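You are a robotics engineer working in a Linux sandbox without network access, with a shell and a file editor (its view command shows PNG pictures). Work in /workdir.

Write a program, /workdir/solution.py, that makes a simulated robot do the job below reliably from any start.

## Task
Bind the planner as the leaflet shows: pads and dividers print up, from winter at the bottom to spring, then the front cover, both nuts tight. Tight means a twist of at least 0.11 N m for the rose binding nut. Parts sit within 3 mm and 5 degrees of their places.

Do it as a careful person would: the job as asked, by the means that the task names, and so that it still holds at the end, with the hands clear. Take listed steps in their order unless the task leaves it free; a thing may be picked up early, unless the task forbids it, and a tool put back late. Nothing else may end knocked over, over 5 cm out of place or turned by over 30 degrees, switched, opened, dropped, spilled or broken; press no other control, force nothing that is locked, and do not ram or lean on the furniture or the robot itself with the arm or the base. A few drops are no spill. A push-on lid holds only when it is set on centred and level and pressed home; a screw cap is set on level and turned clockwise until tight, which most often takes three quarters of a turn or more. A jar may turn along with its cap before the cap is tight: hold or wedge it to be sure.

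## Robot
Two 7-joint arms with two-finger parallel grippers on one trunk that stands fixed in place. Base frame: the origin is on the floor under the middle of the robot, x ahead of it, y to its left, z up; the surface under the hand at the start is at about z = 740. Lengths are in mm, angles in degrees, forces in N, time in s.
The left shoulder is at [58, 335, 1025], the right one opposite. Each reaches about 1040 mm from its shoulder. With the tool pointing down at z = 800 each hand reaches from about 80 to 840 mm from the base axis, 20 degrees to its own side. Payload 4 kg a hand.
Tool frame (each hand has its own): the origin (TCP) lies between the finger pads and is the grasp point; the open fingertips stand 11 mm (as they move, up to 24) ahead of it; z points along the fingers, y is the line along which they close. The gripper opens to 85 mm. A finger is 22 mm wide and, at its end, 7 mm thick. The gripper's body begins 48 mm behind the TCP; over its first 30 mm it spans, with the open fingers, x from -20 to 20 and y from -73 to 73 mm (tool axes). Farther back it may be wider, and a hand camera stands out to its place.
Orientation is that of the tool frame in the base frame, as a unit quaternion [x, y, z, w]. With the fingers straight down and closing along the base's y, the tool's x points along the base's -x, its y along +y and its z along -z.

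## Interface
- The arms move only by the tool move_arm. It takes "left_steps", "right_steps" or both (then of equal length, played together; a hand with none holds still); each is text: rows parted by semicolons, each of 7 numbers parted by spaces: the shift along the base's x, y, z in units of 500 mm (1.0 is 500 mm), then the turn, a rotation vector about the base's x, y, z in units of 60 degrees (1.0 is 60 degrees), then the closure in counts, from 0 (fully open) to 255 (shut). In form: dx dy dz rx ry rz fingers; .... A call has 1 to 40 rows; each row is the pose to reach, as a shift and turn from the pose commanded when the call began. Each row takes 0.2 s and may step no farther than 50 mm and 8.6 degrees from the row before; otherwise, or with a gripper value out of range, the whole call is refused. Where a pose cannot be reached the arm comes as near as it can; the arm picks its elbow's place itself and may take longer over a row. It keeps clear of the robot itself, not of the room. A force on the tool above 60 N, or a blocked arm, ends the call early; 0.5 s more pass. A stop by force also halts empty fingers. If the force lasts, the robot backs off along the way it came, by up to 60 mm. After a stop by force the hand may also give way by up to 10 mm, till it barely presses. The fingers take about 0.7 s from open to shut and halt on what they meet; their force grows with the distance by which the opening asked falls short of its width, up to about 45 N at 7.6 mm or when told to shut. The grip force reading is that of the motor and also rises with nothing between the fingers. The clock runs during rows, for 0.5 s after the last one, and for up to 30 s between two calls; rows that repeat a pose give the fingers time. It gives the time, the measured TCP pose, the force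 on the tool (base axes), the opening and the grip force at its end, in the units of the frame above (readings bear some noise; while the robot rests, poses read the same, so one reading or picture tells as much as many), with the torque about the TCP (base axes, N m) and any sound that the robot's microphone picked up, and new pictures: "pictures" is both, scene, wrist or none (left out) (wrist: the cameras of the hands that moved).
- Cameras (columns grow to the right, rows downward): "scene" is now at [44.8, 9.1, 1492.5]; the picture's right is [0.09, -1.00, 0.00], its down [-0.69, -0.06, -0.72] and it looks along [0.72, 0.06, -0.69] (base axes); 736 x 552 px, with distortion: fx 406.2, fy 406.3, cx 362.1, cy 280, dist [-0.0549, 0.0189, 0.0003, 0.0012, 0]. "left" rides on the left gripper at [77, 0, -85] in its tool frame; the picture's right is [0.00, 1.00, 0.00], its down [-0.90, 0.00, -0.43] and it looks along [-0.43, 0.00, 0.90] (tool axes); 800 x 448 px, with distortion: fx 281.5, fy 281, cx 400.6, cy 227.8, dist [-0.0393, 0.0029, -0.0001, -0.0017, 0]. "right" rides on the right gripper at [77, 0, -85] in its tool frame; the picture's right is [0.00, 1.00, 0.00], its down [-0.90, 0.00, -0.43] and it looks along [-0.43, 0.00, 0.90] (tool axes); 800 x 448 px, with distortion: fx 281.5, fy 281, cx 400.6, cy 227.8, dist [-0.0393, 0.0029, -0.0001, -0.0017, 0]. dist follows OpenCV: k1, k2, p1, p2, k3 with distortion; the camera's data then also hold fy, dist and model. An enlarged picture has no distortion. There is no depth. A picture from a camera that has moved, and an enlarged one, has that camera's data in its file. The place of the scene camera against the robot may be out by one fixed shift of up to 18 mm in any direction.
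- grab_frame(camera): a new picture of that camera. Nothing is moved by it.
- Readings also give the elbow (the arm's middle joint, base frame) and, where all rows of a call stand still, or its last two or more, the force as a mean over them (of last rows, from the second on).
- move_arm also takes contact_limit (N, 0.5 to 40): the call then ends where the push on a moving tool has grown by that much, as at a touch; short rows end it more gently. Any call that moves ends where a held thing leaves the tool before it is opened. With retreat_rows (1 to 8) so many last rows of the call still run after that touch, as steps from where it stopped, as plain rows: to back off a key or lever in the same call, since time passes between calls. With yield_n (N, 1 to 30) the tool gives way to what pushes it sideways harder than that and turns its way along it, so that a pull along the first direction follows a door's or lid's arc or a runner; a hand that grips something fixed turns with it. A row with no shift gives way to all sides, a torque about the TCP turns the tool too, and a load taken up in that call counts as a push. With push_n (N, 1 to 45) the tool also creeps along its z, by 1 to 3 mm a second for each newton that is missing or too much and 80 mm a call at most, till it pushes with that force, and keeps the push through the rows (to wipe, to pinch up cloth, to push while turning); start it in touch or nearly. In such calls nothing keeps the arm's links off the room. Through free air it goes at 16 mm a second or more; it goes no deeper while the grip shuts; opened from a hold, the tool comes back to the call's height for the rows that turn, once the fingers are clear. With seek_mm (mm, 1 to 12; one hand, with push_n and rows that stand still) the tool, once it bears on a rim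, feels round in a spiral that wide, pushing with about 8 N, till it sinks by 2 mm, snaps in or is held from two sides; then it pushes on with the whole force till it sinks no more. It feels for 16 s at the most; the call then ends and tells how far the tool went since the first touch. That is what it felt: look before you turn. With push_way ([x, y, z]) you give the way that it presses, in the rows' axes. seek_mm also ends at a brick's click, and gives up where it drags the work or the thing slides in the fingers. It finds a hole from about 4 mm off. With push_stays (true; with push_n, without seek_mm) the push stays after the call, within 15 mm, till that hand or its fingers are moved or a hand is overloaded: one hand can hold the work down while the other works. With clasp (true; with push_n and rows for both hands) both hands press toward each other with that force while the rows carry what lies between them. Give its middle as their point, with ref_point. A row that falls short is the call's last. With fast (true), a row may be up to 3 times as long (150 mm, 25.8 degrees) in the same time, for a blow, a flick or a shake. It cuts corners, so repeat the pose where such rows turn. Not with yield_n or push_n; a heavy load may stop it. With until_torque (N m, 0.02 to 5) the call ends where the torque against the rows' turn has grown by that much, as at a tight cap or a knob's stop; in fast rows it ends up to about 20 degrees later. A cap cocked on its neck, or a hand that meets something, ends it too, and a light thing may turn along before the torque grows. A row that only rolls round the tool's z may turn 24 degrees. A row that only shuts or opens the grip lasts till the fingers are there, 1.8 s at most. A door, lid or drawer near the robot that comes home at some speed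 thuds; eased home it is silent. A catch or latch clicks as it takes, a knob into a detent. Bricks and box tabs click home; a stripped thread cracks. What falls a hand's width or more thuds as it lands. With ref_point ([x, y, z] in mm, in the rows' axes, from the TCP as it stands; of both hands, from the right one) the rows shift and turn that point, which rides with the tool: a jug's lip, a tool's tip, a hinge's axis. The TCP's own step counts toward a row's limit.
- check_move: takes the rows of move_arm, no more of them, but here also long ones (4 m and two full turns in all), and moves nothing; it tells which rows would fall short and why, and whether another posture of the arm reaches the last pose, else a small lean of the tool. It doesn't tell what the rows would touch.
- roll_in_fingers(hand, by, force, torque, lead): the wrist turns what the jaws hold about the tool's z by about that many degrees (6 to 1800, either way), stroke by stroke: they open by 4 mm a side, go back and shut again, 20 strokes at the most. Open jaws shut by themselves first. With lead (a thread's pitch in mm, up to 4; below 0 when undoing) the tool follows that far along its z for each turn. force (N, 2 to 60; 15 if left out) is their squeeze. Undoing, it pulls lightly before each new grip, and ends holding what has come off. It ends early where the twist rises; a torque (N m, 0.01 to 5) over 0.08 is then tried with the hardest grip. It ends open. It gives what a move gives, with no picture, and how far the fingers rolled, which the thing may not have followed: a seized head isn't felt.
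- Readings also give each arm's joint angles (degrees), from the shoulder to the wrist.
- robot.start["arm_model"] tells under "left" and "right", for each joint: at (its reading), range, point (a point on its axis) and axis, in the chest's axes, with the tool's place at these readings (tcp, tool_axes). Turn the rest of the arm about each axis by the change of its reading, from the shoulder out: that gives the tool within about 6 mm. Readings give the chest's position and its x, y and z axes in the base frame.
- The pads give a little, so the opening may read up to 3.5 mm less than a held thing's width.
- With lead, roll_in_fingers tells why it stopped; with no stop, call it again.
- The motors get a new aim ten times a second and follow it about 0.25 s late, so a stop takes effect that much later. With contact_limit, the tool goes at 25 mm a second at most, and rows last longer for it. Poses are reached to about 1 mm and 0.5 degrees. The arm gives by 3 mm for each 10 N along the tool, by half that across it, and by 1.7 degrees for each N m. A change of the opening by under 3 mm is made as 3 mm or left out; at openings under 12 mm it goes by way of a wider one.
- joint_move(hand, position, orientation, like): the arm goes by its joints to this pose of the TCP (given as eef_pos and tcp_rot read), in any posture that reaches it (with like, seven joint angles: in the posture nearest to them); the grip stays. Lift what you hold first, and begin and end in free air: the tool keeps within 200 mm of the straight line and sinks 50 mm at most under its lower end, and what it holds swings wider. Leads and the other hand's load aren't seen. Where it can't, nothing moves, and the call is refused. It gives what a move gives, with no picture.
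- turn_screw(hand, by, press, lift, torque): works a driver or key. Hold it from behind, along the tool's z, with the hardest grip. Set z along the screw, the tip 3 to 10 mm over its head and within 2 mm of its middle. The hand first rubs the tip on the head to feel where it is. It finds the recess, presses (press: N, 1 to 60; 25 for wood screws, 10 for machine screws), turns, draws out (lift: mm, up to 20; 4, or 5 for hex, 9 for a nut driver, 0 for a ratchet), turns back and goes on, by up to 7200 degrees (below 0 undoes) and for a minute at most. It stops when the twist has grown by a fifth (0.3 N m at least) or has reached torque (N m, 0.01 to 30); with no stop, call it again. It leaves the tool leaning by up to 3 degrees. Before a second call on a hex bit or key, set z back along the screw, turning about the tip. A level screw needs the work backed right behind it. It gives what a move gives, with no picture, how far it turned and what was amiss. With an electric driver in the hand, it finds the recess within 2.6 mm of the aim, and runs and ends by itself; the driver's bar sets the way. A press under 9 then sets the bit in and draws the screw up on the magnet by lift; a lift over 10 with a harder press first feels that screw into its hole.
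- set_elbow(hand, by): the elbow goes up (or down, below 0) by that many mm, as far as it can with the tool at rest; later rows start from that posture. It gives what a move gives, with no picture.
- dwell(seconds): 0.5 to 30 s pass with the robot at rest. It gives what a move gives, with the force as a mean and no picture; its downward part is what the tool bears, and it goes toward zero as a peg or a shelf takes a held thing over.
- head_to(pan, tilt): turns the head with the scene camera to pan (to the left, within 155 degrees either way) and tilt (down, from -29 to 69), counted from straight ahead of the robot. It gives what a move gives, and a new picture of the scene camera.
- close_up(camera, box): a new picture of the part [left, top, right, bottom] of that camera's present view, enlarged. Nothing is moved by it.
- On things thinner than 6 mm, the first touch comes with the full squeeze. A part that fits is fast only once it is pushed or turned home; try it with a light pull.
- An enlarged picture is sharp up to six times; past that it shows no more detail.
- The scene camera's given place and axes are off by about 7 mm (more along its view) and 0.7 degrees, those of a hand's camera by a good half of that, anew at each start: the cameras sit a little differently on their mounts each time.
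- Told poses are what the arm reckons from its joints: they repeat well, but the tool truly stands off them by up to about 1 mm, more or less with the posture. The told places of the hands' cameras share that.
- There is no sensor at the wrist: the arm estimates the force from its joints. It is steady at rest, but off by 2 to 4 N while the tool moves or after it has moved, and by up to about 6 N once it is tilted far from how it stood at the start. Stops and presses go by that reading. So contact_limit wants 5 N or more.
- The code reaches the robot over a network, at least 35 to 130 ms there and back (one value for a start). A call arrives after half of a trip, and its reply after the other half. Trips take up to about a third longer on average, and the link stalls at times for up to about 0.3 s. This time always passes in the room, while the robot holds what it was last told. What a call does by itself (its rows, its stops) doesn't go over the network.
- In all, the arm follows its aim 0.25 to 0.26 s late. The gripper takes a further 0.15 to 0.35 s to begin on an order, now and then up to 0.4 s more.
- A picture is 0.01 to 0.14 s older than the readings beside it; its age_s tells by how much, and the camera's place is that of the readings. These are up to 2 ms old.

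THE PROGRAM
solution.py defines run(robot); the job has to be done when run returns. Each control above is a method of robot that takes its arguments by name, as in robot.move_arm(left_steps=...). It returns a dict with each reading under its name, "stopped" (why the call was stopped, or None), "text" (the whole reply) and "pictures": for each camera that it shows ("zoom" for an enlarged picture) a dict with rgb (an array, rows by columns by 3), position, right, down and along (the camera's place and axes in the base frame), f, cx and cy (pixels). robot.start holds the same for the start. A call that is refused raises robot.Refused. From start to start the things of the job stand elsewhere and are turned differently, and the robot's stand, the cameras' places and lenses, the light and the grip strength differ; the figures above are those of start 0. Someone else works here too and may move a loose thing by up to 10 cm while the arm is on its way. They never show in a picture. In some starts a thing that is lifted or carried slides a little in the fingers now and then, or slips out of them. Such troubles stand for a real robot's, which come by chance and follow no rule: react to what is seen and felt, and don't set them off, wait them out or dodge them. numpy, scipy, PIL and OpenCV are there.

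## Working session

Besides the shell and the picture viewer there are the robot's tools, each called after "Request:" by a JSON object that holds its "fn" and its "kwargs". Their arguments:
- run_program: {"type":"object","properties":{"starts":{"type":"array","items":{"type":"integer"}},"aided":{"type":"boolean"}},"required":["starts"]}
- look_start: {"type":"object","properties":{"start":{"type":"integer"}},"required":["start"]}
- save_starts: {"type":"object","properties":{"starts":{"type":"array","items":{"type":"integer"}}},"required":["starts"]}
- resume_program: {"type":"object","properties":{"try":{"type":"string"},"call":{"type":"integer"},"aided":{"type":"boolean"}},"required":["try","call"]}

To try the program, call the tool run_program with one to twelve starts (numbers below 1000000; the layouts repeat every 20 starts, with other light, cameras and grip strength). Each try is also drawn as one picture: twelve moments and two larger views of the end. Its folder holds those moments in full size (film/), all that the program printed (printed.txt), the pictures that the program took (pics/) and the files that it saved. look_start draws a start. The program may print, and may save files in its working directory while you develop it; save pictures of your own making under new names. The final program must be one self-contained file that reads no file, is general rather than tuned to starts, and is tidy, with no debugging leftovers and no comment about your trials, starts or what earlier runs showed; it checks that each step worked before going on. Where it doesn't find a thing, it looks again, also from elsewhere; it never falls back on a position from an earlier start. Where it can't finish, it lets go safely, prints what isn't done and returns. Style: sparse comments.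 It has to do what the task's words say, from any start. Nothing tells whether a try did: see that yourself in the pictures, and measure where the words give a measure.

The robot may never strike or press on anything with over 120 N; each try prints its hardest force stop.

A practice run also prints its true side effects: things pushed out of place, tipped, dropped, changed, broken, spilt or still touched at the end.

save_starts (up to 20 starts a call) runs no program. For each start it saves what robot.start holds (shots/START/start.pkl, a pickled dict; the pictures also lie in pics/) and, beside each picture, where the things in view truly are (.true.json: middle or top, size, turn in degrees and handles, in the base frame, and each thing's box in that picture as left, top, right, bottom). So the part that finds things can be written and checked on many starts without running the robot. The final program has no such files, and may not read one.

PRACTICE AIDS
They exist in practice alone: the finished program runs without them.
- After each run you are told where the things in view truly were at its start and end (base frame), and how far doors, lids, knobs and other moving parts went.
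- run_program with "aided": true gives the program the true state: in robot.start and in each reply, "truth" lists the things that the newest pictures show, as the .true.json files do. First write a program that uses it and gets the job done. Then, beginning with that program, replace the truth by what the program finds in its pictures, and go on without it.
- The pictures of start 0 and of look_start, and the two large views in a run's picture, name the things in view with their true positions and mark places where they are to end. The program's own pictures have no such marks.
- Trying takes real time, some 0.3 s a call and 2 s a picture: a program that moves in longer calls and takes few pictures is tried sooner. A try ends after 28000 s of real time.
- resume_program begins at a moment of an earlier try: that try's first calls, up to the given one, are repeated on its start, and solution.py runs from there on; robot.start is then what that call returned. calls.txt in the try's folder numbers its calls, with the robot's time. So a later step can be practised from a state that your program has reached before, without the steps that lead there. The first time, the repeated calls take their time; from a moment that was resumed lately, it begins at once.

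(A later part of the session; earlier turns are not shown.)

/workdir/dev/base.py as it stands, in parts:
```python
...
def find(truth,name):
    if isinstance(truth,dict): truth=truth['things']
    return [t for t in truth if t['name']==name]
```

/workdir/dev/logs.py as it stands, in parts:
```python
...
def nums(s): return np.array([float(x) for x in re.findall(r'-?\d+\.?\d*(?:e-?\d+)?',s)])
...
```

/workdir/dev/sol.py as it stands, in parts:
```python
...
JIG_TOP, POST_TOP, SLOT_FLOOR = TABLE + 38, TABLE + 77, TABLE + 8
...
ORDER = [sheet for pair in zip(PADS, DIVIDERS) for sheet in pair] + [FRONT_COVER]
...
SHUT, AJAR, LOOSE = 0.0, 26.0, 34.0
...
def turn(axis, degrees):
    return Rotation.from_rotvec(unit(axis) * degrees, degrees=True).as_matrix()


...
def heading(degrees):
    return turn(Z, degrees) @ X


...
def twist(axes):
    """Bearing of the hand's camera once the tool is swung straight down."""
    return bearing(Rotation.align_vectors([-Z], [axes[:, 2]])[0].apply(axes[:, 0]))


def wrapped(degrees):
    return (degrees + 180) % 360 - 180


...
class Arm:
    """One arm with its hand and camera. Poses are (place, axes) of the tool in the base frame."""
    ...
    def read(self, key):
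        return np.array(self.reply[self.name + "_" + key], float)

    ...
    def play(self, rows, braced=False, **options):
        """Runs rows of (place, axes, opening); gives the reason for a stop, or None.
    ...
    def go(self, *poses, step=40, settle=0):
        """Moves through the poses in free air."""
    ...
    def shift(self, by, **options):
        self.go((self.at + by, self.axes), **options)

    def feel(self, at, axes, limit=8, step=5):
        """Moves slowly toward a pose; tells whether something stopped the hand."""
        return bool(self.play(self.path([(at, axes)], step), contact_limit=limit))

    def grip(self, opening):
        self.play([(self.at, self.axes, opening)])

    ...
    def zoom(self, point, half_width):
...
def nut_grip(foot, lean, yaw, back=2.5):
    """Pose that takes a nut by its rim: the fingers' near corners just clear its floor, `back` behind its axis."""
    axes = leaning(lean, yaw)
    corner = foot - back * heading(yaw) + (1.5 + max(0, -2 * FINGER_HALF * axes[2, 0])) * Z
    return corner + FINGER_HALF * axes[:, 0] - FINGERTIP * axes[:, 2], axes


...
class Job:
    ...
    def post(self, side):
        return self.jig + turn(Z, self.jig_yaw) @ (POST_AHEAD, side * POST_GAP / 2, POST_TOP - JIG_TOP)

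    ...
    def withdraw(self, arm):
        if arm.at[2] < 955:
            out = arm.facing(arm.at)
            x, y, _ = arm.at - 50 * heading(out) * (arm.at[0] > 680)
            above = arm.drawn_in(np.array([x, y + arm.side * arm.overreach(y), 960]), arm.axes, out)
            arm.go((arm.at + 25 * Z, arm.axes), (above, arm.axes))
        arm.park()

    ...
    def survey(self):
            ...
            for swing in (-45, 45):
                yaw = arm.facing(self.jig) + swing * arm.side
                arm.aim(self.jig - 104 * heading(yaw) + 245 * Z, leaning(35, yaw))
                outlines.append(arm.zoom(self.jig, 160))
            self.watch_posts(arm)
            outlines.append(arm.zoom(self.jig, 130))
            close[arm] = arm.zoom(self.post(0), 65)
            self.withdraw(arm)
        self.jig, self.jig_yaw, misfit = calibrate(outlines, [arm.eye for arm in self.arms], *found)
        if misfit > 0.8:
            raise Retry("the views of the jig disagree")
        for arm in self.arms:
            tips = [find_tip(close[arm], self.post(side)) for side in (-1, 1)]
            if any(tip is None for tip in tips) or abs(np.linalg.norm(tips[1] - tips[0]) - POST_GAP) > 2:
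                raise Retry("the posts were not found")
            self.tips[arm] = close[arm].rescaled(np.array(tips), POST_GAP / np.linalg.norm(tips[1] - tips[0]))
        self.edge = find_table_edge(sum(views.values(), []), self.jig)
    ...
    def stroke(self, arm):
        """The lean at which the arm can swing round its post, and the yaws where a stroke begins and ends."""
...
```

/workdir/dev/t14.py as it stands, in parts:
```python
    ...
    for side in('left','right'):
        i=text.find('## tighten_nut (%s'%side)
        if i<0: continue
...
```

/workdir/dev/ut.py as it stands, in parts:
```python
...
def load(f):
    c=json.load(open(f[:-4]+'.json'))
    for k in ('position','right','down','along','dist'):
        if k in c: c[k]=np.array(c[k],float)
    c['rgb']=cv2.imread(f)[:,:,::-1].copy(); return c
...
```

```bash
cd /workdir; for r in 010_start1 010_start3; do echo $r; head -30 runs/$r/printed.txt | cut -c1-140; done; tail -c 1500 dev/e7.py; echo; tail -32 runs/009_start3/printed.txt | cut -c1-170
```

```text
010_start1
grip t=24.2 r p [608.5  40.9 772. ] q [ 55.  53.  21.  95.  40.   6. -75.] F [0.1 1.1 0.8] T [ 0.02 -0.13 -0.09] w 22.3 20.4 
0 t=25.0 r p [608.6  41.  772. ] q [ 55.  53.  21.  95.  40.   6. -75.] F [0.  0.9 3. ] T [ 0.02 -0.14 -0.09] w 22.3 21.2 
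1 t=25.8 r p [608.6  41.  772. ] q [ 55.  53.  21.  95.  40.   6. -75.] F [-0.5  0.5  4.5] T [ 0.01 -0.11 -0.09] w 22.3 20.8 
2 t=26.6 r p [608.6  41.  771.9] q [ 55.  53.  21.  95.  40.   6. -75.] F [-1.1  0.1  5.9] T [ 0.02 -0.12 -0.06] w 22.3 20.9 
3 t=27.4 r p [608.8  41.1 771.9] q [ 55.  53.  21.  95.  40.   5. -75.] F [-1.4 -0.1  7.1] T [ 0.02 -0.12 -0.1 ] w 22.3 21.0 
   dwell t=29.0 r p [608.8  41.1 771.9] q [ 55.  53.  21.  95.  40.   5. -75.] F [-1.5 -0.1  7.2] T [ 0.   -0.12 -0.1 ] w 22.3 20.6 
4 t=29.8 r p [609.3  41.1 771.7] q [ 55.  53.  21.  95.  40.   5. -75.] F [-1.4 -0.8  7.6] T [-0.01 -0.12 -0.04] w 22.3 20.7 
5 t=30.6 r p [609.7  41.4 771.2] q [ 55.  53.  21.  95.  39.   5. -75.] F [-2.7 -1.2  9.9] T [-0.01 -0.14 -0.04] w 22.3 20.8 
6 t=31.4 r p [609.5  41.3 771. ] q [ 56.  53.  22.  95.  39.   5. -75.] F [-1.8 -0.7 10.9] T [-0.02 -0.16 -0.01] w 22.3 20.6 
7 t=32.2 r p [609.6  41.4 770.9] q [ 56.  53.  22.  95.  39.   5. -75.] F [-1.9 -0.7 11.1] T [-0.02 -0.17  0.  ] w 22.3 20.7 
   dwell t=33.8 r p [609.6  41.4 770.7] q [ 56.  53.  22.  95.  39.   5. -75.] F [-1.8 -0.7 11.2] T [ 0.   -0.18 -0.01] w 22.3 20.8 
8 t=34.6 r p [609.7  41.3 770.3] q [ 56.  53.  22.  95.  39.   4. -75.] F [-1.8 -1.2 12.3] T [-0.07 -0.11  0.05] w 22.3 21.2 
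9 t=35.4 r p [609.8  41.7 767.3] q [ 56.  54.  22.  95.  39.   4. -76.] F [-0.1 -1.1  9.8] T [ 0.08 -0.11  0.14] w 22.1 21.0 
10 t=36.2 r p [609.8  41.7 767.3] q [ 56.  54.  22.  95.  39.   4. -76.] F [-1.4 -1.8 11.9] T [ 0.11 -0.1   0.15] w 22.1 21.3 
11 t=37.0 r p [609.8  41.7 767.3] q [ 56.  54.  22.  95.  39.   4. -76.] F [-1.8 -2.  13.2] T [ 0.05 -0.06  0.13] w 22.1 20.8 
   dwell t=38.6 r p [609.8  41.7 767.3] q [ 56.  54.  22.  95.  39.   4. -76.] F [-2.  -2.2 13.3] T [ 0.05 -0.06  0.1 ] w 22.1 20.3 
12 t=39.4 r p [609.8  41.7 767.2] q [ 56.  54.  22.  95.  39.   4. -76.] F [-2.5 -2.4 14.7] T [ 0.04 -0.06  0.12] w 22.1 20.8 
13 t=40.2 r p [610.   41.6 765.3] q [ 56.  54.  22.  95.  39.   4. -76.] F [-1.5 -0.4 14.6] T [-0.1  -0.05 -0.01] w 22.1 20.6 
14 t=41.0 r p [610.   41.5 765.3] q [ 56.  54.  22.  95.  39.   4. -76.] F [-2.4 -0.8 16.1] T [-0.08 -0.06 -0.02] w 22.1 20.8 
15 t=41.8 r p [610.   41.6 765.3] q [ 56.  54.  22.  95.  39.   4. -76.] F [-2.9 -1.  17.5] T [-0.08 -0.07  0.  ] w 22.1 20.6 
   dwell t=43.4 r p [610.   41.6 765.3] q [ 56.  54.  22.  95.  39.   4. -76.] F [-2.8 -0.7 17.3] T [-0.22 -0.09 -0.01] w 22.1 21.5 
010_start3
grip t=22.7 r p [675.8 -14.  772. ] q [ 41.  54.  14.  90.  34.   6. -59.] F [-2.9  0.   0.2] T [-0.14 -0.16 -0.03] w 22.8 33.6 
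0 t=23.5 r p [675.9 -13.9 772. ] q [ 41.  54.  14.  90.  34.   6. -59.] F [-3.3  0.   1.7] T [-0.21 -0.16 -0.02] w 22.8 33.6 
1 t=24.2 r p [675.9 -13.9 772. ] q [ 41.  54.  14.  90.  34.   6. -59.] F [-3.7 -0.3  3.8] T [-0.23 -0.11 -0.02] w 22.8 34.0 
2 t=25.0 r p [675.9 -13.9 772. ] q [ 41.  54.  14.  90.  34.   6. -59.] F [-4.3 -0.6  5.1] T [-0.26 -0.11 -0.02] w 22.8 33.3 
3 t=25.7 r p [676.  -13.9 772. ] q [ 41.  54.  14.  90.  34.   6. -59.] F [-4.9 -0.8  6.4] T [-0.25 -0.12 -0.03] w 22.8 33.5 
   dwell t=27.3 r p [676.  -13.9 772. ] q [ 41.  54.  14.  90.  34.   6. -59.] F [-5.  -0.8  6.5] T [-0.28 -0.14 -0.03] w 22.8 33.4 
4 t=28.0 r p [676.2 -13.7 772. ] q [ 41.  54.  14.  90.  34.   5. -59.] F [-5.1 -1.4  7.4] T [-0.24 -0.17 -0.04] w 22.8 34.2 
5 t=28.8 r p [676.2 -13.7 771.9] q [ 41.  54.  14.  91.  34.   5. -59.] F [-3.7 -1.1  8.2] T [-0.24 -0.2  -0.03] w 22.8 33.6 
6 t=29.5 r p [676.2 -13.7 771.9] q [ 41.  54.  14.  91.  34.   5. -59.] F [-4.2 -1.4  9.5] T [-0.24 -0.18 -0.03] w 22.8 33.8 
7 t=30.3 r p [676.2 -13.7 771.9] q [ 41.  54.  15.  91.  34.   5. -59.] F [-4.8 -1.9 10.8] T [-0.25 -0.21 -0.02] w 22.8 34.0 
   dwell t=31.8 r p [676.2 -13.7 771.9] q [ 41.  54.  15.  91.  34.   5. -59.] F [-4.7 -2.  10.6] T [-0.15 -0.18  0.02] w 22.8 33.2 
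8 t=32.6 r p [676.2 -13.7 771.9] q [ 41.  54.  15.  91.  34.   5. -59.] F [-5.2 -2.2 12.1] T [-0.23 -0.21 -0.03] w 22.8 33.5 
9 t=33.3 r p [676.2 -13.7 771.9] q [ 42.  54.  15.  91.  34.   4. -59.] F [-5.8 -2.6 13.6] T [-0.22 -0.2  -0.04] w 22.8 34.1 
10 t=34.1 r p [676.2 -13.7 771.9] q [ 42.  54.  15.  91.  34.   4. -59.] F [-6.4 -3.  15. ] T [-0.19 -0.2  -0.02] w 22.8 33.8 
11 t=34.8 r p [676.2 -13.7 771.8] q [ 42.  54.  15.  91.  34.   4. -59.] F [-6.9 -3.3 16.1] T [-0.21 -0.22 -0.01] w 22.8 33.3 
   dwell t=36.4 r p [676.2 -13.7 771.8] q [ 42.  54.  15.  91.  34.   4. -59.] F [-6.8 -3.2 16.2] T [-0.21 -0.21 -0.03] w 22.8 33.8 
12 t=37.1 r p [676.4 -13.6 771.4] q [ 42.  54.  15.  91.  34.   4. -59.] F [-7.1 -3.2 17.1] T [-0.26 -0.2   0.03] w 22.8 33.5 
13 t=37.9 r p [676.4 -13.6 771.1] q [ 42.  54.  15.  91.  34.   4. -59.] F [-7.4 -3.4 17.4] T [-0.26 -0.21  0.03] w 22.8 33.7 
14 t=38.6 r p [676.6 -13.4 769.8] q [ 42.  54.  15.  91.  34.   4. -59.] F [-7.1 -2.7 17.3] T [-0.29 -0.21 -0.02] w 22.8 33.6 
15 t=39.4 r p [677.2 -13.2 768.7] q [ 42.  54.  15.  91.  34.   4. -59.] F [-6.8 -1.9 17.9] T [-0.41 -0.14 -0.11] w 22.8 33.4 
   dwell t=40.9 r p [677.2 -13.1 768.6] q [ 42.  54.  15.  91.  34.   4. -59.] F [-6.7 -2.  17.7] T [-0.39 -0.14 -0.11] w 22.8 33.5 
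     ut=lim[k] if k<len(lim) else [.15,.15,.15,.2,.25,.3,.4,.5,.7,1,1][min(stops,10)]
        R0=A.R; c0=sh['r']['clock']
        r=A.rows(arc(0,-2*H,255),ref_point=(post-A.p).tolist(),until_torque=ut)
        a=Rot.from_matrix(A.R@R0.T).as_rotvec(degrees=True)[2]
        A.say('%d ut %.2f turned %.1f'%(k,ut,a))
        if k==3: print(r['text'])
        if r['stopped'] and k>=len(lim): stops+=1; print(r['text'][:600])
        if 'crack' in r['text']: print('CRACK')
        t0=t
        if k<8 or k>19 or r['stopped']:
            t=nutinfo()
            if t is None: break
            if k>20 and abs((t0['yaw']-t['yaw']+180)%360-180)<3 and not r['stopped']:
                slips+=1
                r=robot.dwell(seconds=1.0); print('dwell',r['right_ft_torque'],r['right_wrist_force'])
        if slips>=2 or stops>11: break
        total-=a
        pt,Rt=pose([post[0],post[1],max(809.5,815-total/360) if t['centre'][2]>814.5 else t['centre'][2]-6],az0+H)
        w=Rot.from_matrix(Rt@A.R.T).as_rotvec(degrees=True); ref=post-A.p; d=pt+Rt@A.R.T@ref-post
        n=max(1,int(np.ceil(abs(w[2])/17)))
        A.rows([(z0,z0,OPEN)]+[(d*i/n,w*i/n,OPEN) for i in range(1,n+1)]+[(d,w,OPEN)]+[(d,w,255)],ref_point=ref.tolist(),fast=True)
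        A.grip=255
        print('   back',A.p-pt,Rot.from_matrix(Rt@A.R.T).as_rotvec(degrees=True),'cycle %.1f'%(sh['r']['clock']-c0),A.read('gripper_width'),sh['r']['stopped'])
    A.fingers(counts(60)); A.shift([0,0,40],pictures='wrist'); A.shift([-40,0,60])

   back [ 0.24  0.27 -0.15] [ 0.15 -0.16  0.14] cycle 7.5 22.8 None
26 ut 0.50 turned -84.1 t=187.2 r p [849.2 -67.  837.9] q [ 38.  73.  37.  36.  -5.  52. -55.] F [-1.3  0.2  2.3] T [ 0.07 -0.17 -0.25] w 22.8 33.7 
    nut [([856.0, -71.0, 816.0], -146.0, 0)]
   back [-0.46 -0.53 -0.72] [-0.37  0.17 -0.13] cycle 6.8 22.8 None
27 ut 0.50 turned -84.1 t=194.1 r p [848.2 -65.9 837.1] q [ 38.  72.  35.  37.  -1.  50. -56.] F [-2.1 -1.7  0.7] T [ 0.13 -0.24  0.32] w 22.8 33.6 
    nut [([856.0, -70.0, 816.0], 130.0, 0)]
   back [-0.26 -0.23 -0.48] [ 0.33  0.12 -0.01] cycle 7.2 22.8 None
28 ut 0.50 turned -84.0 t=201.7 r p [848.5 -65.8 836.9] q [ 38.  72.  35.  36.  -2.  51. -56.] F [-3.4 -0.2  1.6] T [ 0.24 -0.09  0.02] w 22.4 33.4 
    nut [([856.0, -70.0, 816.0], 48.0, 0)]
   back [-0.26 -0.73 -0.45] [0.21 0.04 0.05] cycle 7.4 22.4 None
29 ut 0.50 turned -84.1 t=208.9 r p [848.2 -66.1 836.7] q [ 38.  72.  35.  36.  -1.  52. -56.] F [-2.5  0.3  2.1] T [ 0.06 -0.08 -0.14] w 22.4 33.8 
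    nut [([856.0, -70.0, 816.0], -36.0, 0)]
   back [-0.16  0.27  0.39] [ 0.46  0.19 -0.07] cycle 7.4 22.8 None
30 ut 0.50 turned -83.8 t=216.0 r p [848.9 -66.6 837.3] q [ 38.  72.  36.  36.  -2.  51. -56.] F [-4.1  1.   1.3] T [ 0.1  -0.57 -0.05] w 22.8 33.3 
    nut [([856.0, -71.0, 816.0], -121.0, 0)]
   back [-0.06 -0.73  0.12] [0.06 0.08 0.04] cycle 7.0 22.8 None
31 ut 0.50 turned -84.0 t=223.1 r p [847.9 -66.1 836.8] q [ 38.  72.  36.  37.  -3.  51. -56.] F [-2.5  0.6  3.2] T [-0.01 -0.11 -0.13] w 22.8 33.5 
    nut [([856.0, -70.0, 815.0], 155.0, 0)]
   back [ 0.44  0.47 -0.84] [ 0.15 -0.16  0.14] cycle 7.3 22.8 None
32 ut 0.50 turned -84.0 t=230.3 r p [848.9 -66.7 836. ] q [ 38.  73.  36.  36.  -3.  51. -56.] F [-2.1  1.7  1.4] T [-0.05 -0.33  0.03] w 22.8 33.8 
    nut [([856.0, -71.0, 815.0], 72.0, 0)]
   back [-0.46 -0.93 -0.74] [ 0.16  0.06 -0.22] cycle 7.0 22.4 None
33 ut 0.50 turned -83.8 t=237.4 r p [848.1 -66.4 836.3] q [ 38.  72.  36.  37.  -3.  51. -55.] F [-0.6 -0.5  0.7] T [ 0.07 -0.31  0.05] w 22.4 34.1 
    nut [([856.0, -71.0, 815.0], 27.0, 0)]
   back [ 0.14  0.67 -0.44] [ 0.15 -0.08  0.44] cycle 6.7 22.8 None
34 ut 0.50 turned -83.6 t=244.4 r p [848.9 -66.6 836.4] q [ 38.  73.  37.  36.  -4.  52. -55.] F [-3.6 -0.3  1.1] T [-0.09 -0.22  0.35] w 22.8 33.8 
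    nut [([856.0, -71.0, 815.0], 27.0, 0)]
dwell [-0.12, -0.24, 0.32] [-3.7, -0.4, 1.9]
   back [ 0.04 -0.73 -0.74] [-0.26 -0.32  0.4 ] cycle 9.0 22.8 None
35 ut 0.50 turned -83.4 t=254.2 r p [847.7 -66.5 836.2] q [ 38.  72.  37.  37.  -4.  51. -55.] F [-5.4  0.6  0.7] T [-0.25 -0.34  0.1 ] w 22.8 34.1 
    nut [([856.0, -71.0, 815.0], 27.0, 0)]
dwell [-0.24, -0.34, 0.08] [-5.4, 0.9, 0.2]
```

```bash
cd /workdir/dev; tail -2 ../runs/023_start30/calls.txt; cat > e11.py <<'E'

np.set_printoptions(precision=3, suppress=True, linewidth=200)
def run(robot):
    robot.start["pictures"] = {n: robot.grab_frame(camera=n)["pictures"][n] for n in ("left", "right")}
    job = Job(robot); job.jig = np.array([814.3, 19.0, JIG_TOP]); job.bound = ORDER
    def nut(arm):
        t = robot.grab_frame(camera=arm.name)["truth"]
        t = t["things"] if isinstance(t, dict) else t
        return [(a["centre"], a["yaw"]) for a in t if "nut" in a["name"] and abs(a["centre"][1] - job.post(arm.side)[1]) < 20] + [a["yaw"] for a in t if "back" in a["name"]]
    def wrench(arm, tip, n=3):
        out = []
        for i in range(n):
            arm.reply = robot.dwell(seconds=0.6)
            F = arm.read("wrist_force"); out.append(np.r_[F, arm.read("ft_torque")[2] + np.cross((arm.at - tip) / 1000, F)[2]])
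        return np.mean(out, 0), np.std(out, 0)[3]
    for arm in job.arms:
        tip = job.post(arm.side); lean, start, end = job.stroke(arm); mid = (start + end) / 2
        foot = np.r_[tip[:2], 809.5]
        row = lambda yaw, o: (*nut_grip(foot, lean, yaw), o)
        at, axes, arm.opening = row(mid + 20, LOOSE)
        arm.go((at + 40 * Z, axes), (at + 15 * Z, axes), settle=2); print(arm.name, lean, nut(arm))
        arm.feel(at, axes); res = []
        for i in range(8):
            arm.play([row(mid + 20, LOOSE), row(mid + 20, SHUT)] + [row(y, SHUT) for y in np.linspace(mid + 20, mid - 20, 7)[1:]])
            a, s = wrench(arm, tip); g = arm.read("finger_force")
            arm.play([(*arm.commanded, LOOSE)], braced=True)
            b, s2 = wrench(arm, tip); res.append((a - b)[3])
            print("  pinch g %.1f" % g, a - b, "sd %.3f %.3f" % (s, s2))
            arm.play([row(y, LOOSE) for y in np.linspace(mid - 20, mid + 20, 7)[1:]], braced=True)
        print(" mean %.3f sd %.3f" % (np.mean(res), np.std(res)), nut(arm))
        arm.shift(25 * Z)
        top = np.r_[tip[:2], 821 - 1.5]
        for F in (15, 15, 25, 25, 35, 35, 42):
            at, axes = nut_grip(top, lean, mid + 20, 0)
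            arm.opening = 16.0
            arm.go((at + 8 * Z, axes), settle=3)
            arm.feel(at - 3 * Z, axes, limit=6, step=2)
            p0, R0 = arm.at, arm.axes
            rows = [(p0, R0, 16.0)] * 8 + [(tip + turn(Z, -y) @ (p0 - tip), turn(Z, -y) @ R0, 16.0) for y in np.linspace(0, 40, 9)[1:]]
            st = arm.play(rows, push_n=F, push_way=[0, 0, -1])
            a, s = wrench(arm, tip); off = arm.at - rows[-1][0]; w = arm.width
            arm.play([(arm.at + 0.5 * Z, arm.axes, 16.0)])
            c, s2 = wrench(arm, tip, 1)
            arm.shift(25 * Z); arm.shift(5 * Z)
            b, s2 = wrench(arm, tip)
            print("  top F", F, "touch", p0 - at, "off", off, "w %.1f" % w, a - b, c - b, st, nut(arm))
        arm.shift(30 * Z); job.withdraw(arm)
    print(" " * 2500)
E
cat sol.py e11.py > ../solution.py
```

```text
476 1049.0 s move_arm
477 1052.8 s joint_move
```

Request:
{"fn": "resume_program", "kwargs": {"try": "023_start30", "call": 478, "aided": true}}

```text
refused: call: 1 to 477 in that try
```

Request:
{"fn": "resume_program", "kwargs": {"try": "023_start30", "call": 477, "aided": true}}

```text
start 30: the program crashed; ended at 1211 s after 119 calls; force stops 0; side effects: none; picture: runs/024_start30/film.png
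truly, at the start (base frame, mm): blue page pad middle [675.0, -271.0, 800.0], turned -6.0 degrees; blue tab divider middle [730.0, 321.0, 807.0], turned -163.0 degrees; orange page pad middle [683.0, -191.0, 800.0], turned -6.0 degrees; orange tab divider middle [765.0, 206.0, 807.0], turned -163.0 degrees; yellow page pad middle [671.0, -310.0, 800.0], turned -6.0 degrees; yellow tab divider middle [718.0, 359.0, 807.0], turned -163.0 degrees; green page pad middle [679.0, -231.0, 800.0], turned -6.0 degrees; green tab divider middle [753.0, 244.0, 807.0], turned -163.0 degrees; planner front cover middle [742.0, 283.0, 804.0], turned -163.0 degrees; rose binding nut middle [696.0, 19.0, 746.0], turned -104.0 degrees; rose binding nut middle [688.0, -107.0, 746.0], turned -55.0 degrees; pad rack middle [677.0, -251.0, 771.0], turned -96.0 degrees
truly, at the end (base frame, mm): blue page pad middle [816.0, 21.0, 784.0], turned -88.0 degrees; blue tab divider middle [809.0, 21.0, 787.0], turned -88.0 degrees; orange page pad middle [815.0, 21.0, 791.0], turned -88.0 degrees; orange tab divider middle [808.0, 21.0, 794.0], turned -88.0 degrees; yellow page pad middle [815.0, 21.0, 798.0], turned -88.0 degrees; yellow tab divider middle [809.0, 21.0, 801.0], turned -88.0 degrees; green tab divider middle [807.0, 21.0, 808.0], turned -88.0 degrees; planner front cover middle [814.0, 21.0, 810.0], turned -88.0 degrees; rose binding nut middle [854.0, 62.0, 821.0], turned -66.0 degrees; rose binding nut middle [857.0, -18.0, 820.0], turned -57.0 degrees; planner back cover middle [816.0, 21.0, 799.0], turned -88.0 degrees; planner leaflet middle [1018.0, -5.0, 873.0], turned -98.0 degrees; tab rack middle [742.0, 283.0, 771.0], turned -73.0 degrees; pad rack middle [677.0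, -251.0, 771.0], turned -96.0 degrees
left 39 [([857.0, 59.0, 815.0], -62.0), -90.0]
  pinch g 19.3 [-0.567  3.733  0.033 -0.124] sd 0.005 0.001
  pinch g 19.7 [ 1.6    4.067  0.233 -0.048] sd 0.001 0.000
  pinch g 19.5 [ 0.8    3.333 -0.233  0.005] sd 0.008 0.005
  pinch g 19.9 [-0.933  3.533  1.233  0.308] sd 0.004 0.008
  pinch g 19.2 [ 0.2    4.333 -0.633  0.043] sd 0.001 0.008
  pinch g 19.8 [-0.2    1.6    0.533 -0.014] sd 0.005 0.005
  pinch g 19.6 [ 0.5    0.5    0.067 -0.009] sd 0.006 0.005
  pinch g 20.3 [-0.767  5.1    0.2   -0.305] sd 0.012 0.005
 mean -0.018 sd 0.160 [([856.0, 59.0, 815.0], -68.0), -90.0]
  top F 15 touch [ 0.465 -0.298  0.359] off [ 1.477 -1.486 -0.7  ] w 17.1 [-4.167  1.    18.367  0.051] [-3.933  0.933 18.3    0.051] None [([856.0, 59.0, 815.0], -68.0), -90.0]
  top F 15 touch [ 0.365 -0.498  0.159] off [ 2.582 -1.497 -0.5  ] w 17.7 [-2.867 -1.6   16.6    0.185] [-3.2   -1.3   16.9    0.189] None [([856.0, 59.0, 815.0], -68.0), -90.0]
Traceback (most recent call last):
  File "solution.py", line 1719, in run
    arm.shift(25 * Z); arm.shift(5 * Z)
    ~~~~~~~~~^^^^^^^^
  File "solution.py", line 662, in shift
    self.go((self.at + by, self.axes), **options)
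    ~~~~~~~^^^^^^^^^^^^^^^^^^^^^^^^^^^^^^^^^^^^^^
  File "solution.py", line 648, in go
    raise Retry("the %s hand did not arrive (%s)" % (self.name, stopped or "out of reach"))
<run_path>.Retry: the left hand did not arrive (stopped in row 1 (left hand): the held thing left the tool; the commanded pose is now the measured one)
```

```bash
cd /workdir/dev; ls ../runs/023_start20 | head; cat > t15.py <<'E'
import re,numpy as np,sol,logs
from sol import *
D={20:[(586,88,-82,-69),(653,-94,-6,5)],21:[(615,41,-91,-75),(642,-12,-120,-127)],22:[(595,23,-95,-84),(600,-111,-110,-117)],23:[(720,42,147,151),(682,-13,-23,31)],24:[(561,70,-97,-66),(567,-71,-143,-128)],25:[(566,74,-126,-103),(588,6,36,37)],26:[(705,102,117,87),(613,-51,-94,-102)],27:[(641,66,-98,-8),(733,-157,179,-154)],28:[(579,71,-73,-73),(669,-6,-86,-78)],29:[(622,117,-119,-82),(617,13,133,151)],30:[(696,19,-104,-62),(688,-107,-55,-58)]}
out=[]
for s,d in D.items():
    run='../runs/023_start%d'%s; text=open(run+'/printed.txt').read()
    job=Job.__new__(Job); c=logs.nums([l for l in text.splitlines() if '= calibrate' in l][-1]); job.jig=c[:3]; job.jig_yaw=c[3]
    for (x,y,y0,y1),(n,side) in zip(d,(('left',1),('right',-1))):
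        a=Arm.__new__(Arm); a.side=side; a.name=n; a.shoulder=np.array([58,335*side,1025.])
        picks=[logs.nums(l) for l in text.splitlines() if l.startswith('## pick_nut (%s'%n)]
        lean,start,end=job.stroke(a); p=picks[-1]
        if len(picks)>1 or np.hypot(p[0]-x,p[1]-y)>5: continue
        part=text[text.find('## tighten_nut (%s'%n):]
        g=np.median([float(v) for v in re.findall(r'w2[0-4]\.\d g(\d+)',part)[:25]])
        out.append((g,s,n,lean,round(wrapped(y0+start-p[5]-y1),1)))
for o in sorted(out): print(o)
o=np.array([(a[0],a[4]) for a in out]); print(np.polyfit(*o.T,1))
E
python3 t15.py
```

```text
calls.txt
film
film.png
pics
printed.txt
solution.py
(np.float64(20.0), 30, 'left', 39, np.float64(7.3))
(np.float64(22.0), 23, 'left', 45, np.float64(9.7))
(np.float64(23.0), 29, 'left', 30, np.float64(9.4))
(np.float64(23.0), 29, 'right', 36, np.float64(18.1))
(np.float64(26.0), 27, 'right', 38, np.float64(28.6))
(np.float64(27.0), 24, 'left', 30, np.float64(18.6))
(np.float64(27.0), 24, 'right', 30, np.float64(22.3))
(np.float64(33.0), 25, 'left', 30, np.float64(26.0))
(np.float64(33.0), 25, 'right', 30, np.float64(31.3))
(np.float64(39.0), 21, 'left', 30, np.float64(33.6))
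(np.float64(39.0), 21, 'right', 30, np.float64(42.8))
(np.float64(40.0), 20, 'left', 30, np.float64(37.3))
(np.float64(40.0), 20, 'right', 35, np.float64(44.9))
(np.float64(42.0), 26, 'left', 45, np.float64(29.6))
(np.float64(42.0), 26, 'right', 38, np.float64(41.3))
(np.float64(45.0), 22, 'left', 30, np.float64(40.9))
(np.float64(45.0), 22, 'right', 30, np.float64(49.5))
(np.float64(45.0), 28, 'left', 31, np.float64(45.4))
(np.float64(45.0), 28, 'right', 30, np.float64(55.1))
[  1.44932905 -18.89788722]
```

```bash
cd /workdir/dev; cat > e12.py <<'E'

np.set_printoptions(precision=1, suppress=True, linewidth=200)
def run(robot):
    robot.start["pictures"] = {n: robot.grab_frame(camera=n)["pictures"][n] for n in ("left", "right")}
    job = Job(robot); job.jig = np.array([814.5, 19.0, JIG_TOP]); job.bound = ORDER
    def nut(arm):
        t = robot.grab_frame(camera=arm.name)["truth"]
        t = t["things"] if isinstance(t, dict) else t
        return [(a["centre"], a["yaw"]) for a in t if "nut" in a["name"] and abs(a["centre"][1] - job.post(arm.side)[1]) < 20][0]
    for arm in job.arms:
        tip = job.post(arm.side); lean, start, end = job.stroke(arm)
        foot = np.r_[tip[:2], 809.5]
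        row = lambda yaw, o, s=0, d=0: (*nut_grip(foot + s * heading(yaw - 90 * arm.side) - d * Z, lean, yaw), o)
        at, axes, arm.opening = row(start, LOOSE)
        arm.go((at + 40 * Z, axes), (at + 15 * Z, axes), settle=2); print(arm.name, lean, nut(arm))
        arm.feel(at, axes); yaws = np.linspace(start, end, 12)
        for s, d in ((0, 0), (0, 0), (2, 0), (2, 4), (4, 5), (4, 5), (6, 5), (6, 5), (9, 6), (9, 6)):
            st = arm.play([row(start, LOOSE), row(start, SHUT), row(start, SHUT, 0, d)] + [row(y, SHUT, s, d) for y in yaws])
            print("  ", s, d, "F", arm.read("wrist_force"), "w %.1f g %.0f" % (arm.width, arm.read("finger_force")), (arm.at - row(end, 0)[0]), nut(arm), st or "")
            arm.play([row(end, SHUT), row(end, SHUT), row(end, LOOSE)] + [row(y, LOOSE) for y in yaws[::-1]] + [row(start, LOOSE)], braced=True)
        arm.shift(45 * Z); print(nut(arm)); job.withdraw(arm)
    print(" " * 100)
E
cat sol.py e12.py > ../solution.py
```

```text
(no output)
```

Request:
{"fn": "resume_program", "kwargs": {"try": "023_start30", "call": 477, "aided": true}}

```text
start 30: the program ran to its end; ended at 1237 s after 76 calls; force stops 0; side effects: none; picture: runs/025_start30/film.png
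truly, at the start (base frame, mm): blue page pad middle [675.0, -271.0, 800.0], turned -6.0 degrees; blue tab divider middle [730.0, 321.0, 807.0], turned -163.0 degrees; orange page pad middle [683.0, -191.0, 800.0], turned -6.0 degrees; orange tab divider middle [765.0, 206.0, 807.0], turned -163.0 degrees; yellow page pad middle [671.0, -310.0, 800.0], turned -6.0 degrees; yellow tab divider middle [718.0, 359.0, 807.0], turned -163.0 degrees; green page pad middle [679.0, -231.0, 800.0], turned -6.0 degrees; green tab divider middle [753.0, 244.0, 807.0], turned -163.0 degrees; planner front cover middle [742.0, 283.0, 804.0], turned -163.0 degrees; rose binding nut middle [696.0, 19.0, 746.0], turned -104.0 degrees; rose binding nut middle [688.0, -107.0, 746.0], turned -55.0 degrees; pad rack middle [677.0, -251.0, 771.0], turned -96.0 degrees
truly, at the end (base frame, mm): blue page pad middle [814.0, 19.0, 780.0], turned -90.0 degrees; blue tab divider middle [807.0, 19.0, 784.0], turned -90.0 degrees; orange page pad middle [814.0, 19.0, 787.0], turned -90.0 degrees; orange tab divider middle [807.0, 19.0, 791.0], turned -90.0 degrees; yellow page pad middle [814.0, 19.0, 794.0], turned -90.0 degrees; yellow tab divider middle [808.0, 19.0, 798.0], turned -90.0 degrees; green page pad middle [814.0, 19.0, 801.0], turned -90.0 degrees; green tab divider middle [807.0, 19.0, 805.0], turned -90.0 degrees; planner front cover middle [814.0, 20.0, 807.0], turned -90.0 degrees; rose binding nut middle [856.0, 60.0, 815.0], turned 144.0 degrees; rose binding nut middle [856.0, -20.0, 815.0], turned 146.0 degrees; pad rack middle [677.0, -251.0, 771.0], turned -96.0 degrees; tab rack middle [742.0, 283.0, 771.0], turned -73.0 degrees; planner back cover middle [815.0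, 20.0, 796.0], turned -90.0 degrees; teal earbud case middle [655.0, 610.0, 752.0], turned -20.0 degrees
left 39 ([857.0, 59.0, 815.0], -62.0)
   0 0 F [-0.2  0.7  0.3] w 22.9 g 20 [ 0.3  0.4 -0.4] ([856.0, 59.0, 815.0], -67.0) 
   0 0 F [-1.3  1.5  1.1] w 22.9 g 19 [ 0.7  0.5 -0. ] ([856.0, 59.0, 815.0], -68.0) 
   2 0 F [ 2.3  2.1 -0.6] w 22.9 g 19 [-0.6  1.  -0.1] ([855.0, 59.0, 815.0], -68.0) 
   2 4 F [2.7 1.1 2.4] w 22.3 g 20 [-0.1  0.  -2.1] ([856.0, 59.0, 815.0], -133.0) 
   4 5 F [5.5 2.4 0.3] w 22.3 g 20 [ 0.2 -0.2 -2.1] ([855.0, 59.0, 815.0], 166.0) 
   4 5 F [3.1 2.7 1.9] w 22.9 g 20 [-0.9  1.3 -2.2] ([856.0, 59.0, 814.0], 143.0) 
   6 5 F [2.1 3.9 2.3] w 22.9 g 20 [-2.   3.  -2.4] ([856.0, 59.0, 814.0], 143.0) 
   6 5 F [2.4 3.5 1.5] w 22.9 g 20 [-1.4  2.9 -2.4] ([856.0, 59.0, 814.0], 143.0) 
   9 6 F [3.1 4.9 2.3] w 22.9 g 19 [-2.   2.9 -2.4] ([856.0, 59.0, 814.0], 143.0) 
   9 6 F [4.2 4.  2.4] w 22.9 g 20 [-1.8  2.8 -2.3] ([856.0, 59.0, 814.0], 143.0) 
([856.0, 59.0, 815.0], 143.0)
right 44 ([856.0, -21.0, 815.0], -59.0)
   0 0 F [-1.2 -3.1  0.8] w 22.9 g 20 [-0.7 -0.2  0.8] ([857.0, -21.0, 815.0], -85.0) 
   0 0 F [-2.3 -3.   0.9] w 22.9 g 20 [-0.8  0.1 -0.1] ([856.0, -21.0, 815.0], -85.0) 
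   2 0 F [ 0.2 -5.6 -1.1] w 22.9 g 20 [ 1.3 -0.4 -0.5] ([856.0, -20.0, 815.0], -86.0) 
   2 4 F [ 0.  -4.7  3.1] w 22.3 g 20 [ 1.1 -0.5 -2.4] ([856.0, -20.0, 815.0], -99.0) 
   4 5 F [-1.2 -7.   2.8] w 22.0 g 20 [ 1.8  0.  -2.7] ([856.0, -20.0, 815.0], -126.0) 
   4 5 F [-2.6 -6.2  3.2] w 22.3 g 20 [ 2.2 -0.1 -2.5] ([856.0, -20.0, 815.0], -126.0) 
   6 5 F [-2.9 -7.2  4.2] w 22.9 g 20 [ 2.6 -0.3 -2.9] ([856.0, -20.0, 815.0], -169.0) 
   6 5 F [-2.5 -7.4  3.8] w 22.0 g 19 [ 2.7 -0.3 -2.7] ([856.0, -20.0, 814.0], 175.0) 
   9 6 F [ -1.7 -11.1   4.4] w 22.0 g 20 [ 5.1 -1.1 -2.7] ([856.0, -20.0, 814.0], 174.0) 
   9 6 F [-6.3 -9.6  4.5] w 22.3 g 20 [ 2.7  0.1 -3. ] ([856.0, -20.0, 814.0], 146.0) 
([856.0, -20.0, 815.0], 146.0)
```

```bash
cd /workdir/dev; cat > e13.py <<'E'

import pickle
np.set_printoptions(precision=1, suppress=True, linewidth=200)
def run(robot):
    robot.start["pictures"] = {n: robot.grab_frame(camera=n)["pictures"][n] for n in ("left", "right")}
    job = Job(robot); job.jig = np.array([814.5, 19.0, JIG_TOP]); job.bound = ORDER; LOG = []
    def nut(arm):
        t = robot.grab_frame(camera=arm.name)["truth"]
        t = t["things"] if isinstance(t, dict) else t
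        return [a["yaw"] for a in t if "nut" in a["name"] and abs(a["centre"][1] - job.post(arm.side)[1]) < 20][0]
    arm = job.arms[0]
    tip = job.post(arm.side); lean, start, end = job.stroke(arm)
    foot = np.r_[tip[:2], 809.5]
    row = lambda yaw, o, s=0, d=0: (*nut_grip(foot + s * heading(yaw - 90 * arm.side) - d * Z, lean, yaw), o)
    at, axes, arm.opening = row(start, LOOSE)
    arm.go((at + 40 * Z, axes), (at + 15 * Z, axes), settle=2); print(arm.name, lean, start, nut(arm))
    arm.feel(at, axes); yaws = np.linspace(start, end, 12)
    def play(rows):
        arm.play(rows, braced=True)
        if "heard" in arm.reply["text"]: print([l for l in arm.reply["text"].splitlines() if "heard" in l])
    for o, s, d in [(SHUT, 0, 0), (LOOSE, 0, 0)] * 3 + [(SHUT, 0, 2)] * 2 + [(SHUT, 0, 4)] * 2 + [(SHUT, 3, 5)] * 4 + [(LOOSE, 0, 0), (SHUT, 0, 0)]:
        arm.play([row(start, LOOSE)]); play([row(start, o), row(start, o, 0, d), row(start, o, s, d)]); rec = []
        for y in np.linspace(start, end, 29)[1:]:
            play([row(y, o, s, d)]); F = arm.read("wrist_force")
            rec.append(np.r_[twist(arm.axes), arm.width, arm.read("ft_torque")[2] + np.cross((arm.at - tip) / 1000, F)[2], F, arm.at - row(y, 0)[0]])
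        rec = np.array(rec); LOG.append((o, s, d, nut(arm), rec))
        print(o, s, d, "nut", LOG[-1][3], "T %.3f sd %.3f" % (rec[:, 2].mean(), rec[:, 2].std()), "F", rec[:, 3:6].mean(0), "dz %.1f" % rec[:, 8].mean())
        play([row(end, o), row(end, o), row(end, LOOSE)] + [row(y, LOOSE) for y in yaws[::-1]] + [row(start, LOOSE)])
    pickle.dump(LOG, open("log.pkl", "wb"))
    arm.zoom(tip, 30); arm.grip(SHUT); arm.zoom(tip, 30); arm.grip(LOOSE)
    arm.shift(45 * Z); job.withdraw(arm)
E
cat sol.py e13.py > ../solution.py
```

```text
(no output)
```

Request:
{"fn": "resume_program", "kwargs": {"try": "023_start30", "call": 477, "aided": true}}

```text
start 30: the program ran to its end; ended at 1521 s after 524 calls; force stops 0; side effects: none; picture: runs/026_start30/film.png
truly, at the start (base frame, mm): blue page pad middle [675.0, -271.0, 800.0], turned -6.0 degrees; blue tab divider middle [730.0, 321.0, 807.0], turned -163.0 degrees; orange page pad middle [683.0, -191.0, 800.0], turned -6.0 degrees; orange tab divider middle [765.0, 206.0, 807.0], turned -163.0 degrees; yellow page pad middle [671.0, -310.0, 800.0], turned -6.0 degrees; yellow tab divider middle [718.0, 359.0, 807.0], turned -163.0 degrees; green page pad middle [679.0, -231.0, 800.0], turned -6.0 degrees; green tab divider middle [753.0, 244.0, 807.0], turned -163.0 degrees; planner front cover middle [742.0, 283.0, 804.0], turned -163.0 degrees; rose binding nut middle [696.0, 19.0, 746.0], turned -104.0 degrees; rose binding nut middle [688.0, -107.0, 746.0], turned -55.0 degrees; pad rack middle [677.0, -251.0, 771.0], turned -96.0 degrees
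truly, at the end (base frame, mm): blue page pad middle [814.0, 19.0, 780.0], turned -90.0 degrees; blue tab divider middle [807.0, 19.0, 784.0], turned -90.0 degrees; orange page pad middle [814.0, 19.0, 787.0], turned -90.0 degrees; orange tab divider middle [807.0, 19.0, 791.0], turned -90.0 degrees; yellow page pad middle [814.0, 19.0, 794.0], turned -90.0 degrees; yellow tab divider middle [808.0, 19.0, 798.0], turned -90.0 degrees; green page pad middle [814.0, 19.0, 801.0], turned -90.0 degrees; green tab divider middle [807.0, 19.0, 805.0], turned -90.0 degrees; planner front cover middle [814.0, 20.0, 807.0], turned -90.0 degrees; rose binding nut middle [856.0, 59.0, 815.0], turned 153.0 degrees; rose binding nut middle [856.0, -21.0, 815.0], turned -58.0 degrees; pad rack middle [677.0, -251.0, 771.0], turned -96.0 degrees; tab rack middle [742.0, 283.0, 771.0], turned -73.0 degrees; planner back cover middle [815.0, 19.0, 796.0], turned -90.0 degrees; teal earbud case middle [655.0, 610.0, 752.0], turned -20.0 degrees
left 39 22.92130546290261 -62.0
0.0 0 0 nut -67.0 T 0.073 sd 0.153 F [-1.4  3.6 -0.4] dz 0.5
34.0 0 0 nut -67.0 T -0.079 sd 0.092 F [-1.4  0.8 -0.4] dz 0.2
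0.0 0 0 nut -68.0 T 0.006 sd 0.139 F [-1.1  1.4 -0.9] dz -0.1
34.0 0 0 nut -68.0 T -0.072 sd 0.122 F [-1.8  0.8 -0.5] dz 0.0
0.0 0 0 nut -69.0 T 0.043 sd 0.128 F [-1.2  1.6 -0.5] dz -0.2
34.0 0 0 nut -69.0 T -0.018 sd 0.105 F [-1.8  0.7 -0.7] dz -0.2
0.0 0 2 nut -77.0 T 0.030 sd 0.128 F [-1.1  2.4  0.3] dz -1.5
0.0 0 2 nut -79.0 T 0.077 sd 0.112 F [-1.2  2.4  0.2] dz -1.6
0.0 0 4 nut -135.0 T 0.125 sd 0.134 F [-1.5  2.3  2.4] dz -2.1
0.0 0 4 nut -177.0 T 0.126 sd 0.101 F [-0.9  1.4  2.4] dz -2.0
0.0 3 5 nut -177.0 T 0.108 sd 0.111 F [0.3 2.8 2.3] dz -2.2
0.0 3 5 nut 153.0 T 0.097 sd 0.118 F [-0.   3.4  1.7] dz -2.1
0.0 3 5 nut 153.0 T 0.100 sd 0.110 F [0.2 3.4 1.9] dz -2.1
0.0 3 5 nut 153.0 T 0.157 sd 0.116 F [0.2 3.  2. ] dz -2.2
34.0 0 0 nut 153.0 T -0.005 sd 0.096 F [-1.6  0.6 -0.8] dz 0.5
0.0 0 0 nut 153.0 T 0.139 sd 0.122 F [-1.   1.6 -0.9] dz 0.2
```

```bash
cd /workdir; ls runs/026_start30 runs/026_start30/pics | tail -12; python3 - <<'E'
import pickle,glob,numpy as np,cv2
L=pickle.load(open(glob.glob('/workdir/runs/026_start30/**/log.pkl',recursive=True)[0],'rb'))
W,H=400,220
im=np.full((4*H,4*W,3),255,np.uint8)
for k,(o,s,d,yaw,r) in enumerate(L):
    x0,y0=(k%4)*W,(k//4)*H
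    x=x0+15+np.arange(len(r))*13
    cv2.line(im,(x0,y0+150),(x0+W,y0+150),(180,180,180),1); cv2.rectangle(im,(x0,y0),(x0+W,y0+H),(0,0,0),1)
    cv2.polylines(im,[np.c_[x,y0+150-r[:,2]*250].astype(np.int32)],False,(0,0,220),1,cv2.LINE_AA)
    if o==0: cv2.polylines(im,[np.c_[x,y0+50-(r[:,1]-22.6)*40].astype(np.int32)],False,(200,0,0),1,cv2.LINE_AA)
    lag=r[:,0]-(22.92-3*np.arange(1,29))
    cv2.polylines(im,[np.c_[x,y0+150-lag*40].astype(np.int32)],False,(0,150,0),1,cv2.LINE_AA)
    cv2.putText(im,'o%d s%d d%d nut %d'%(o,s,d,yaw),(x0+5,y0+15),0,0.5,(0,0,0))
cv2.imwrite('/workdir/v/a.png',im)
E
```

```text
830_left.json
830_left.png
862_left.json
862_left.png
895_left.json
895_left.png
927_left.json
927_left.png
959_left.json
959_left.png
992_left.json
992_left.png
```

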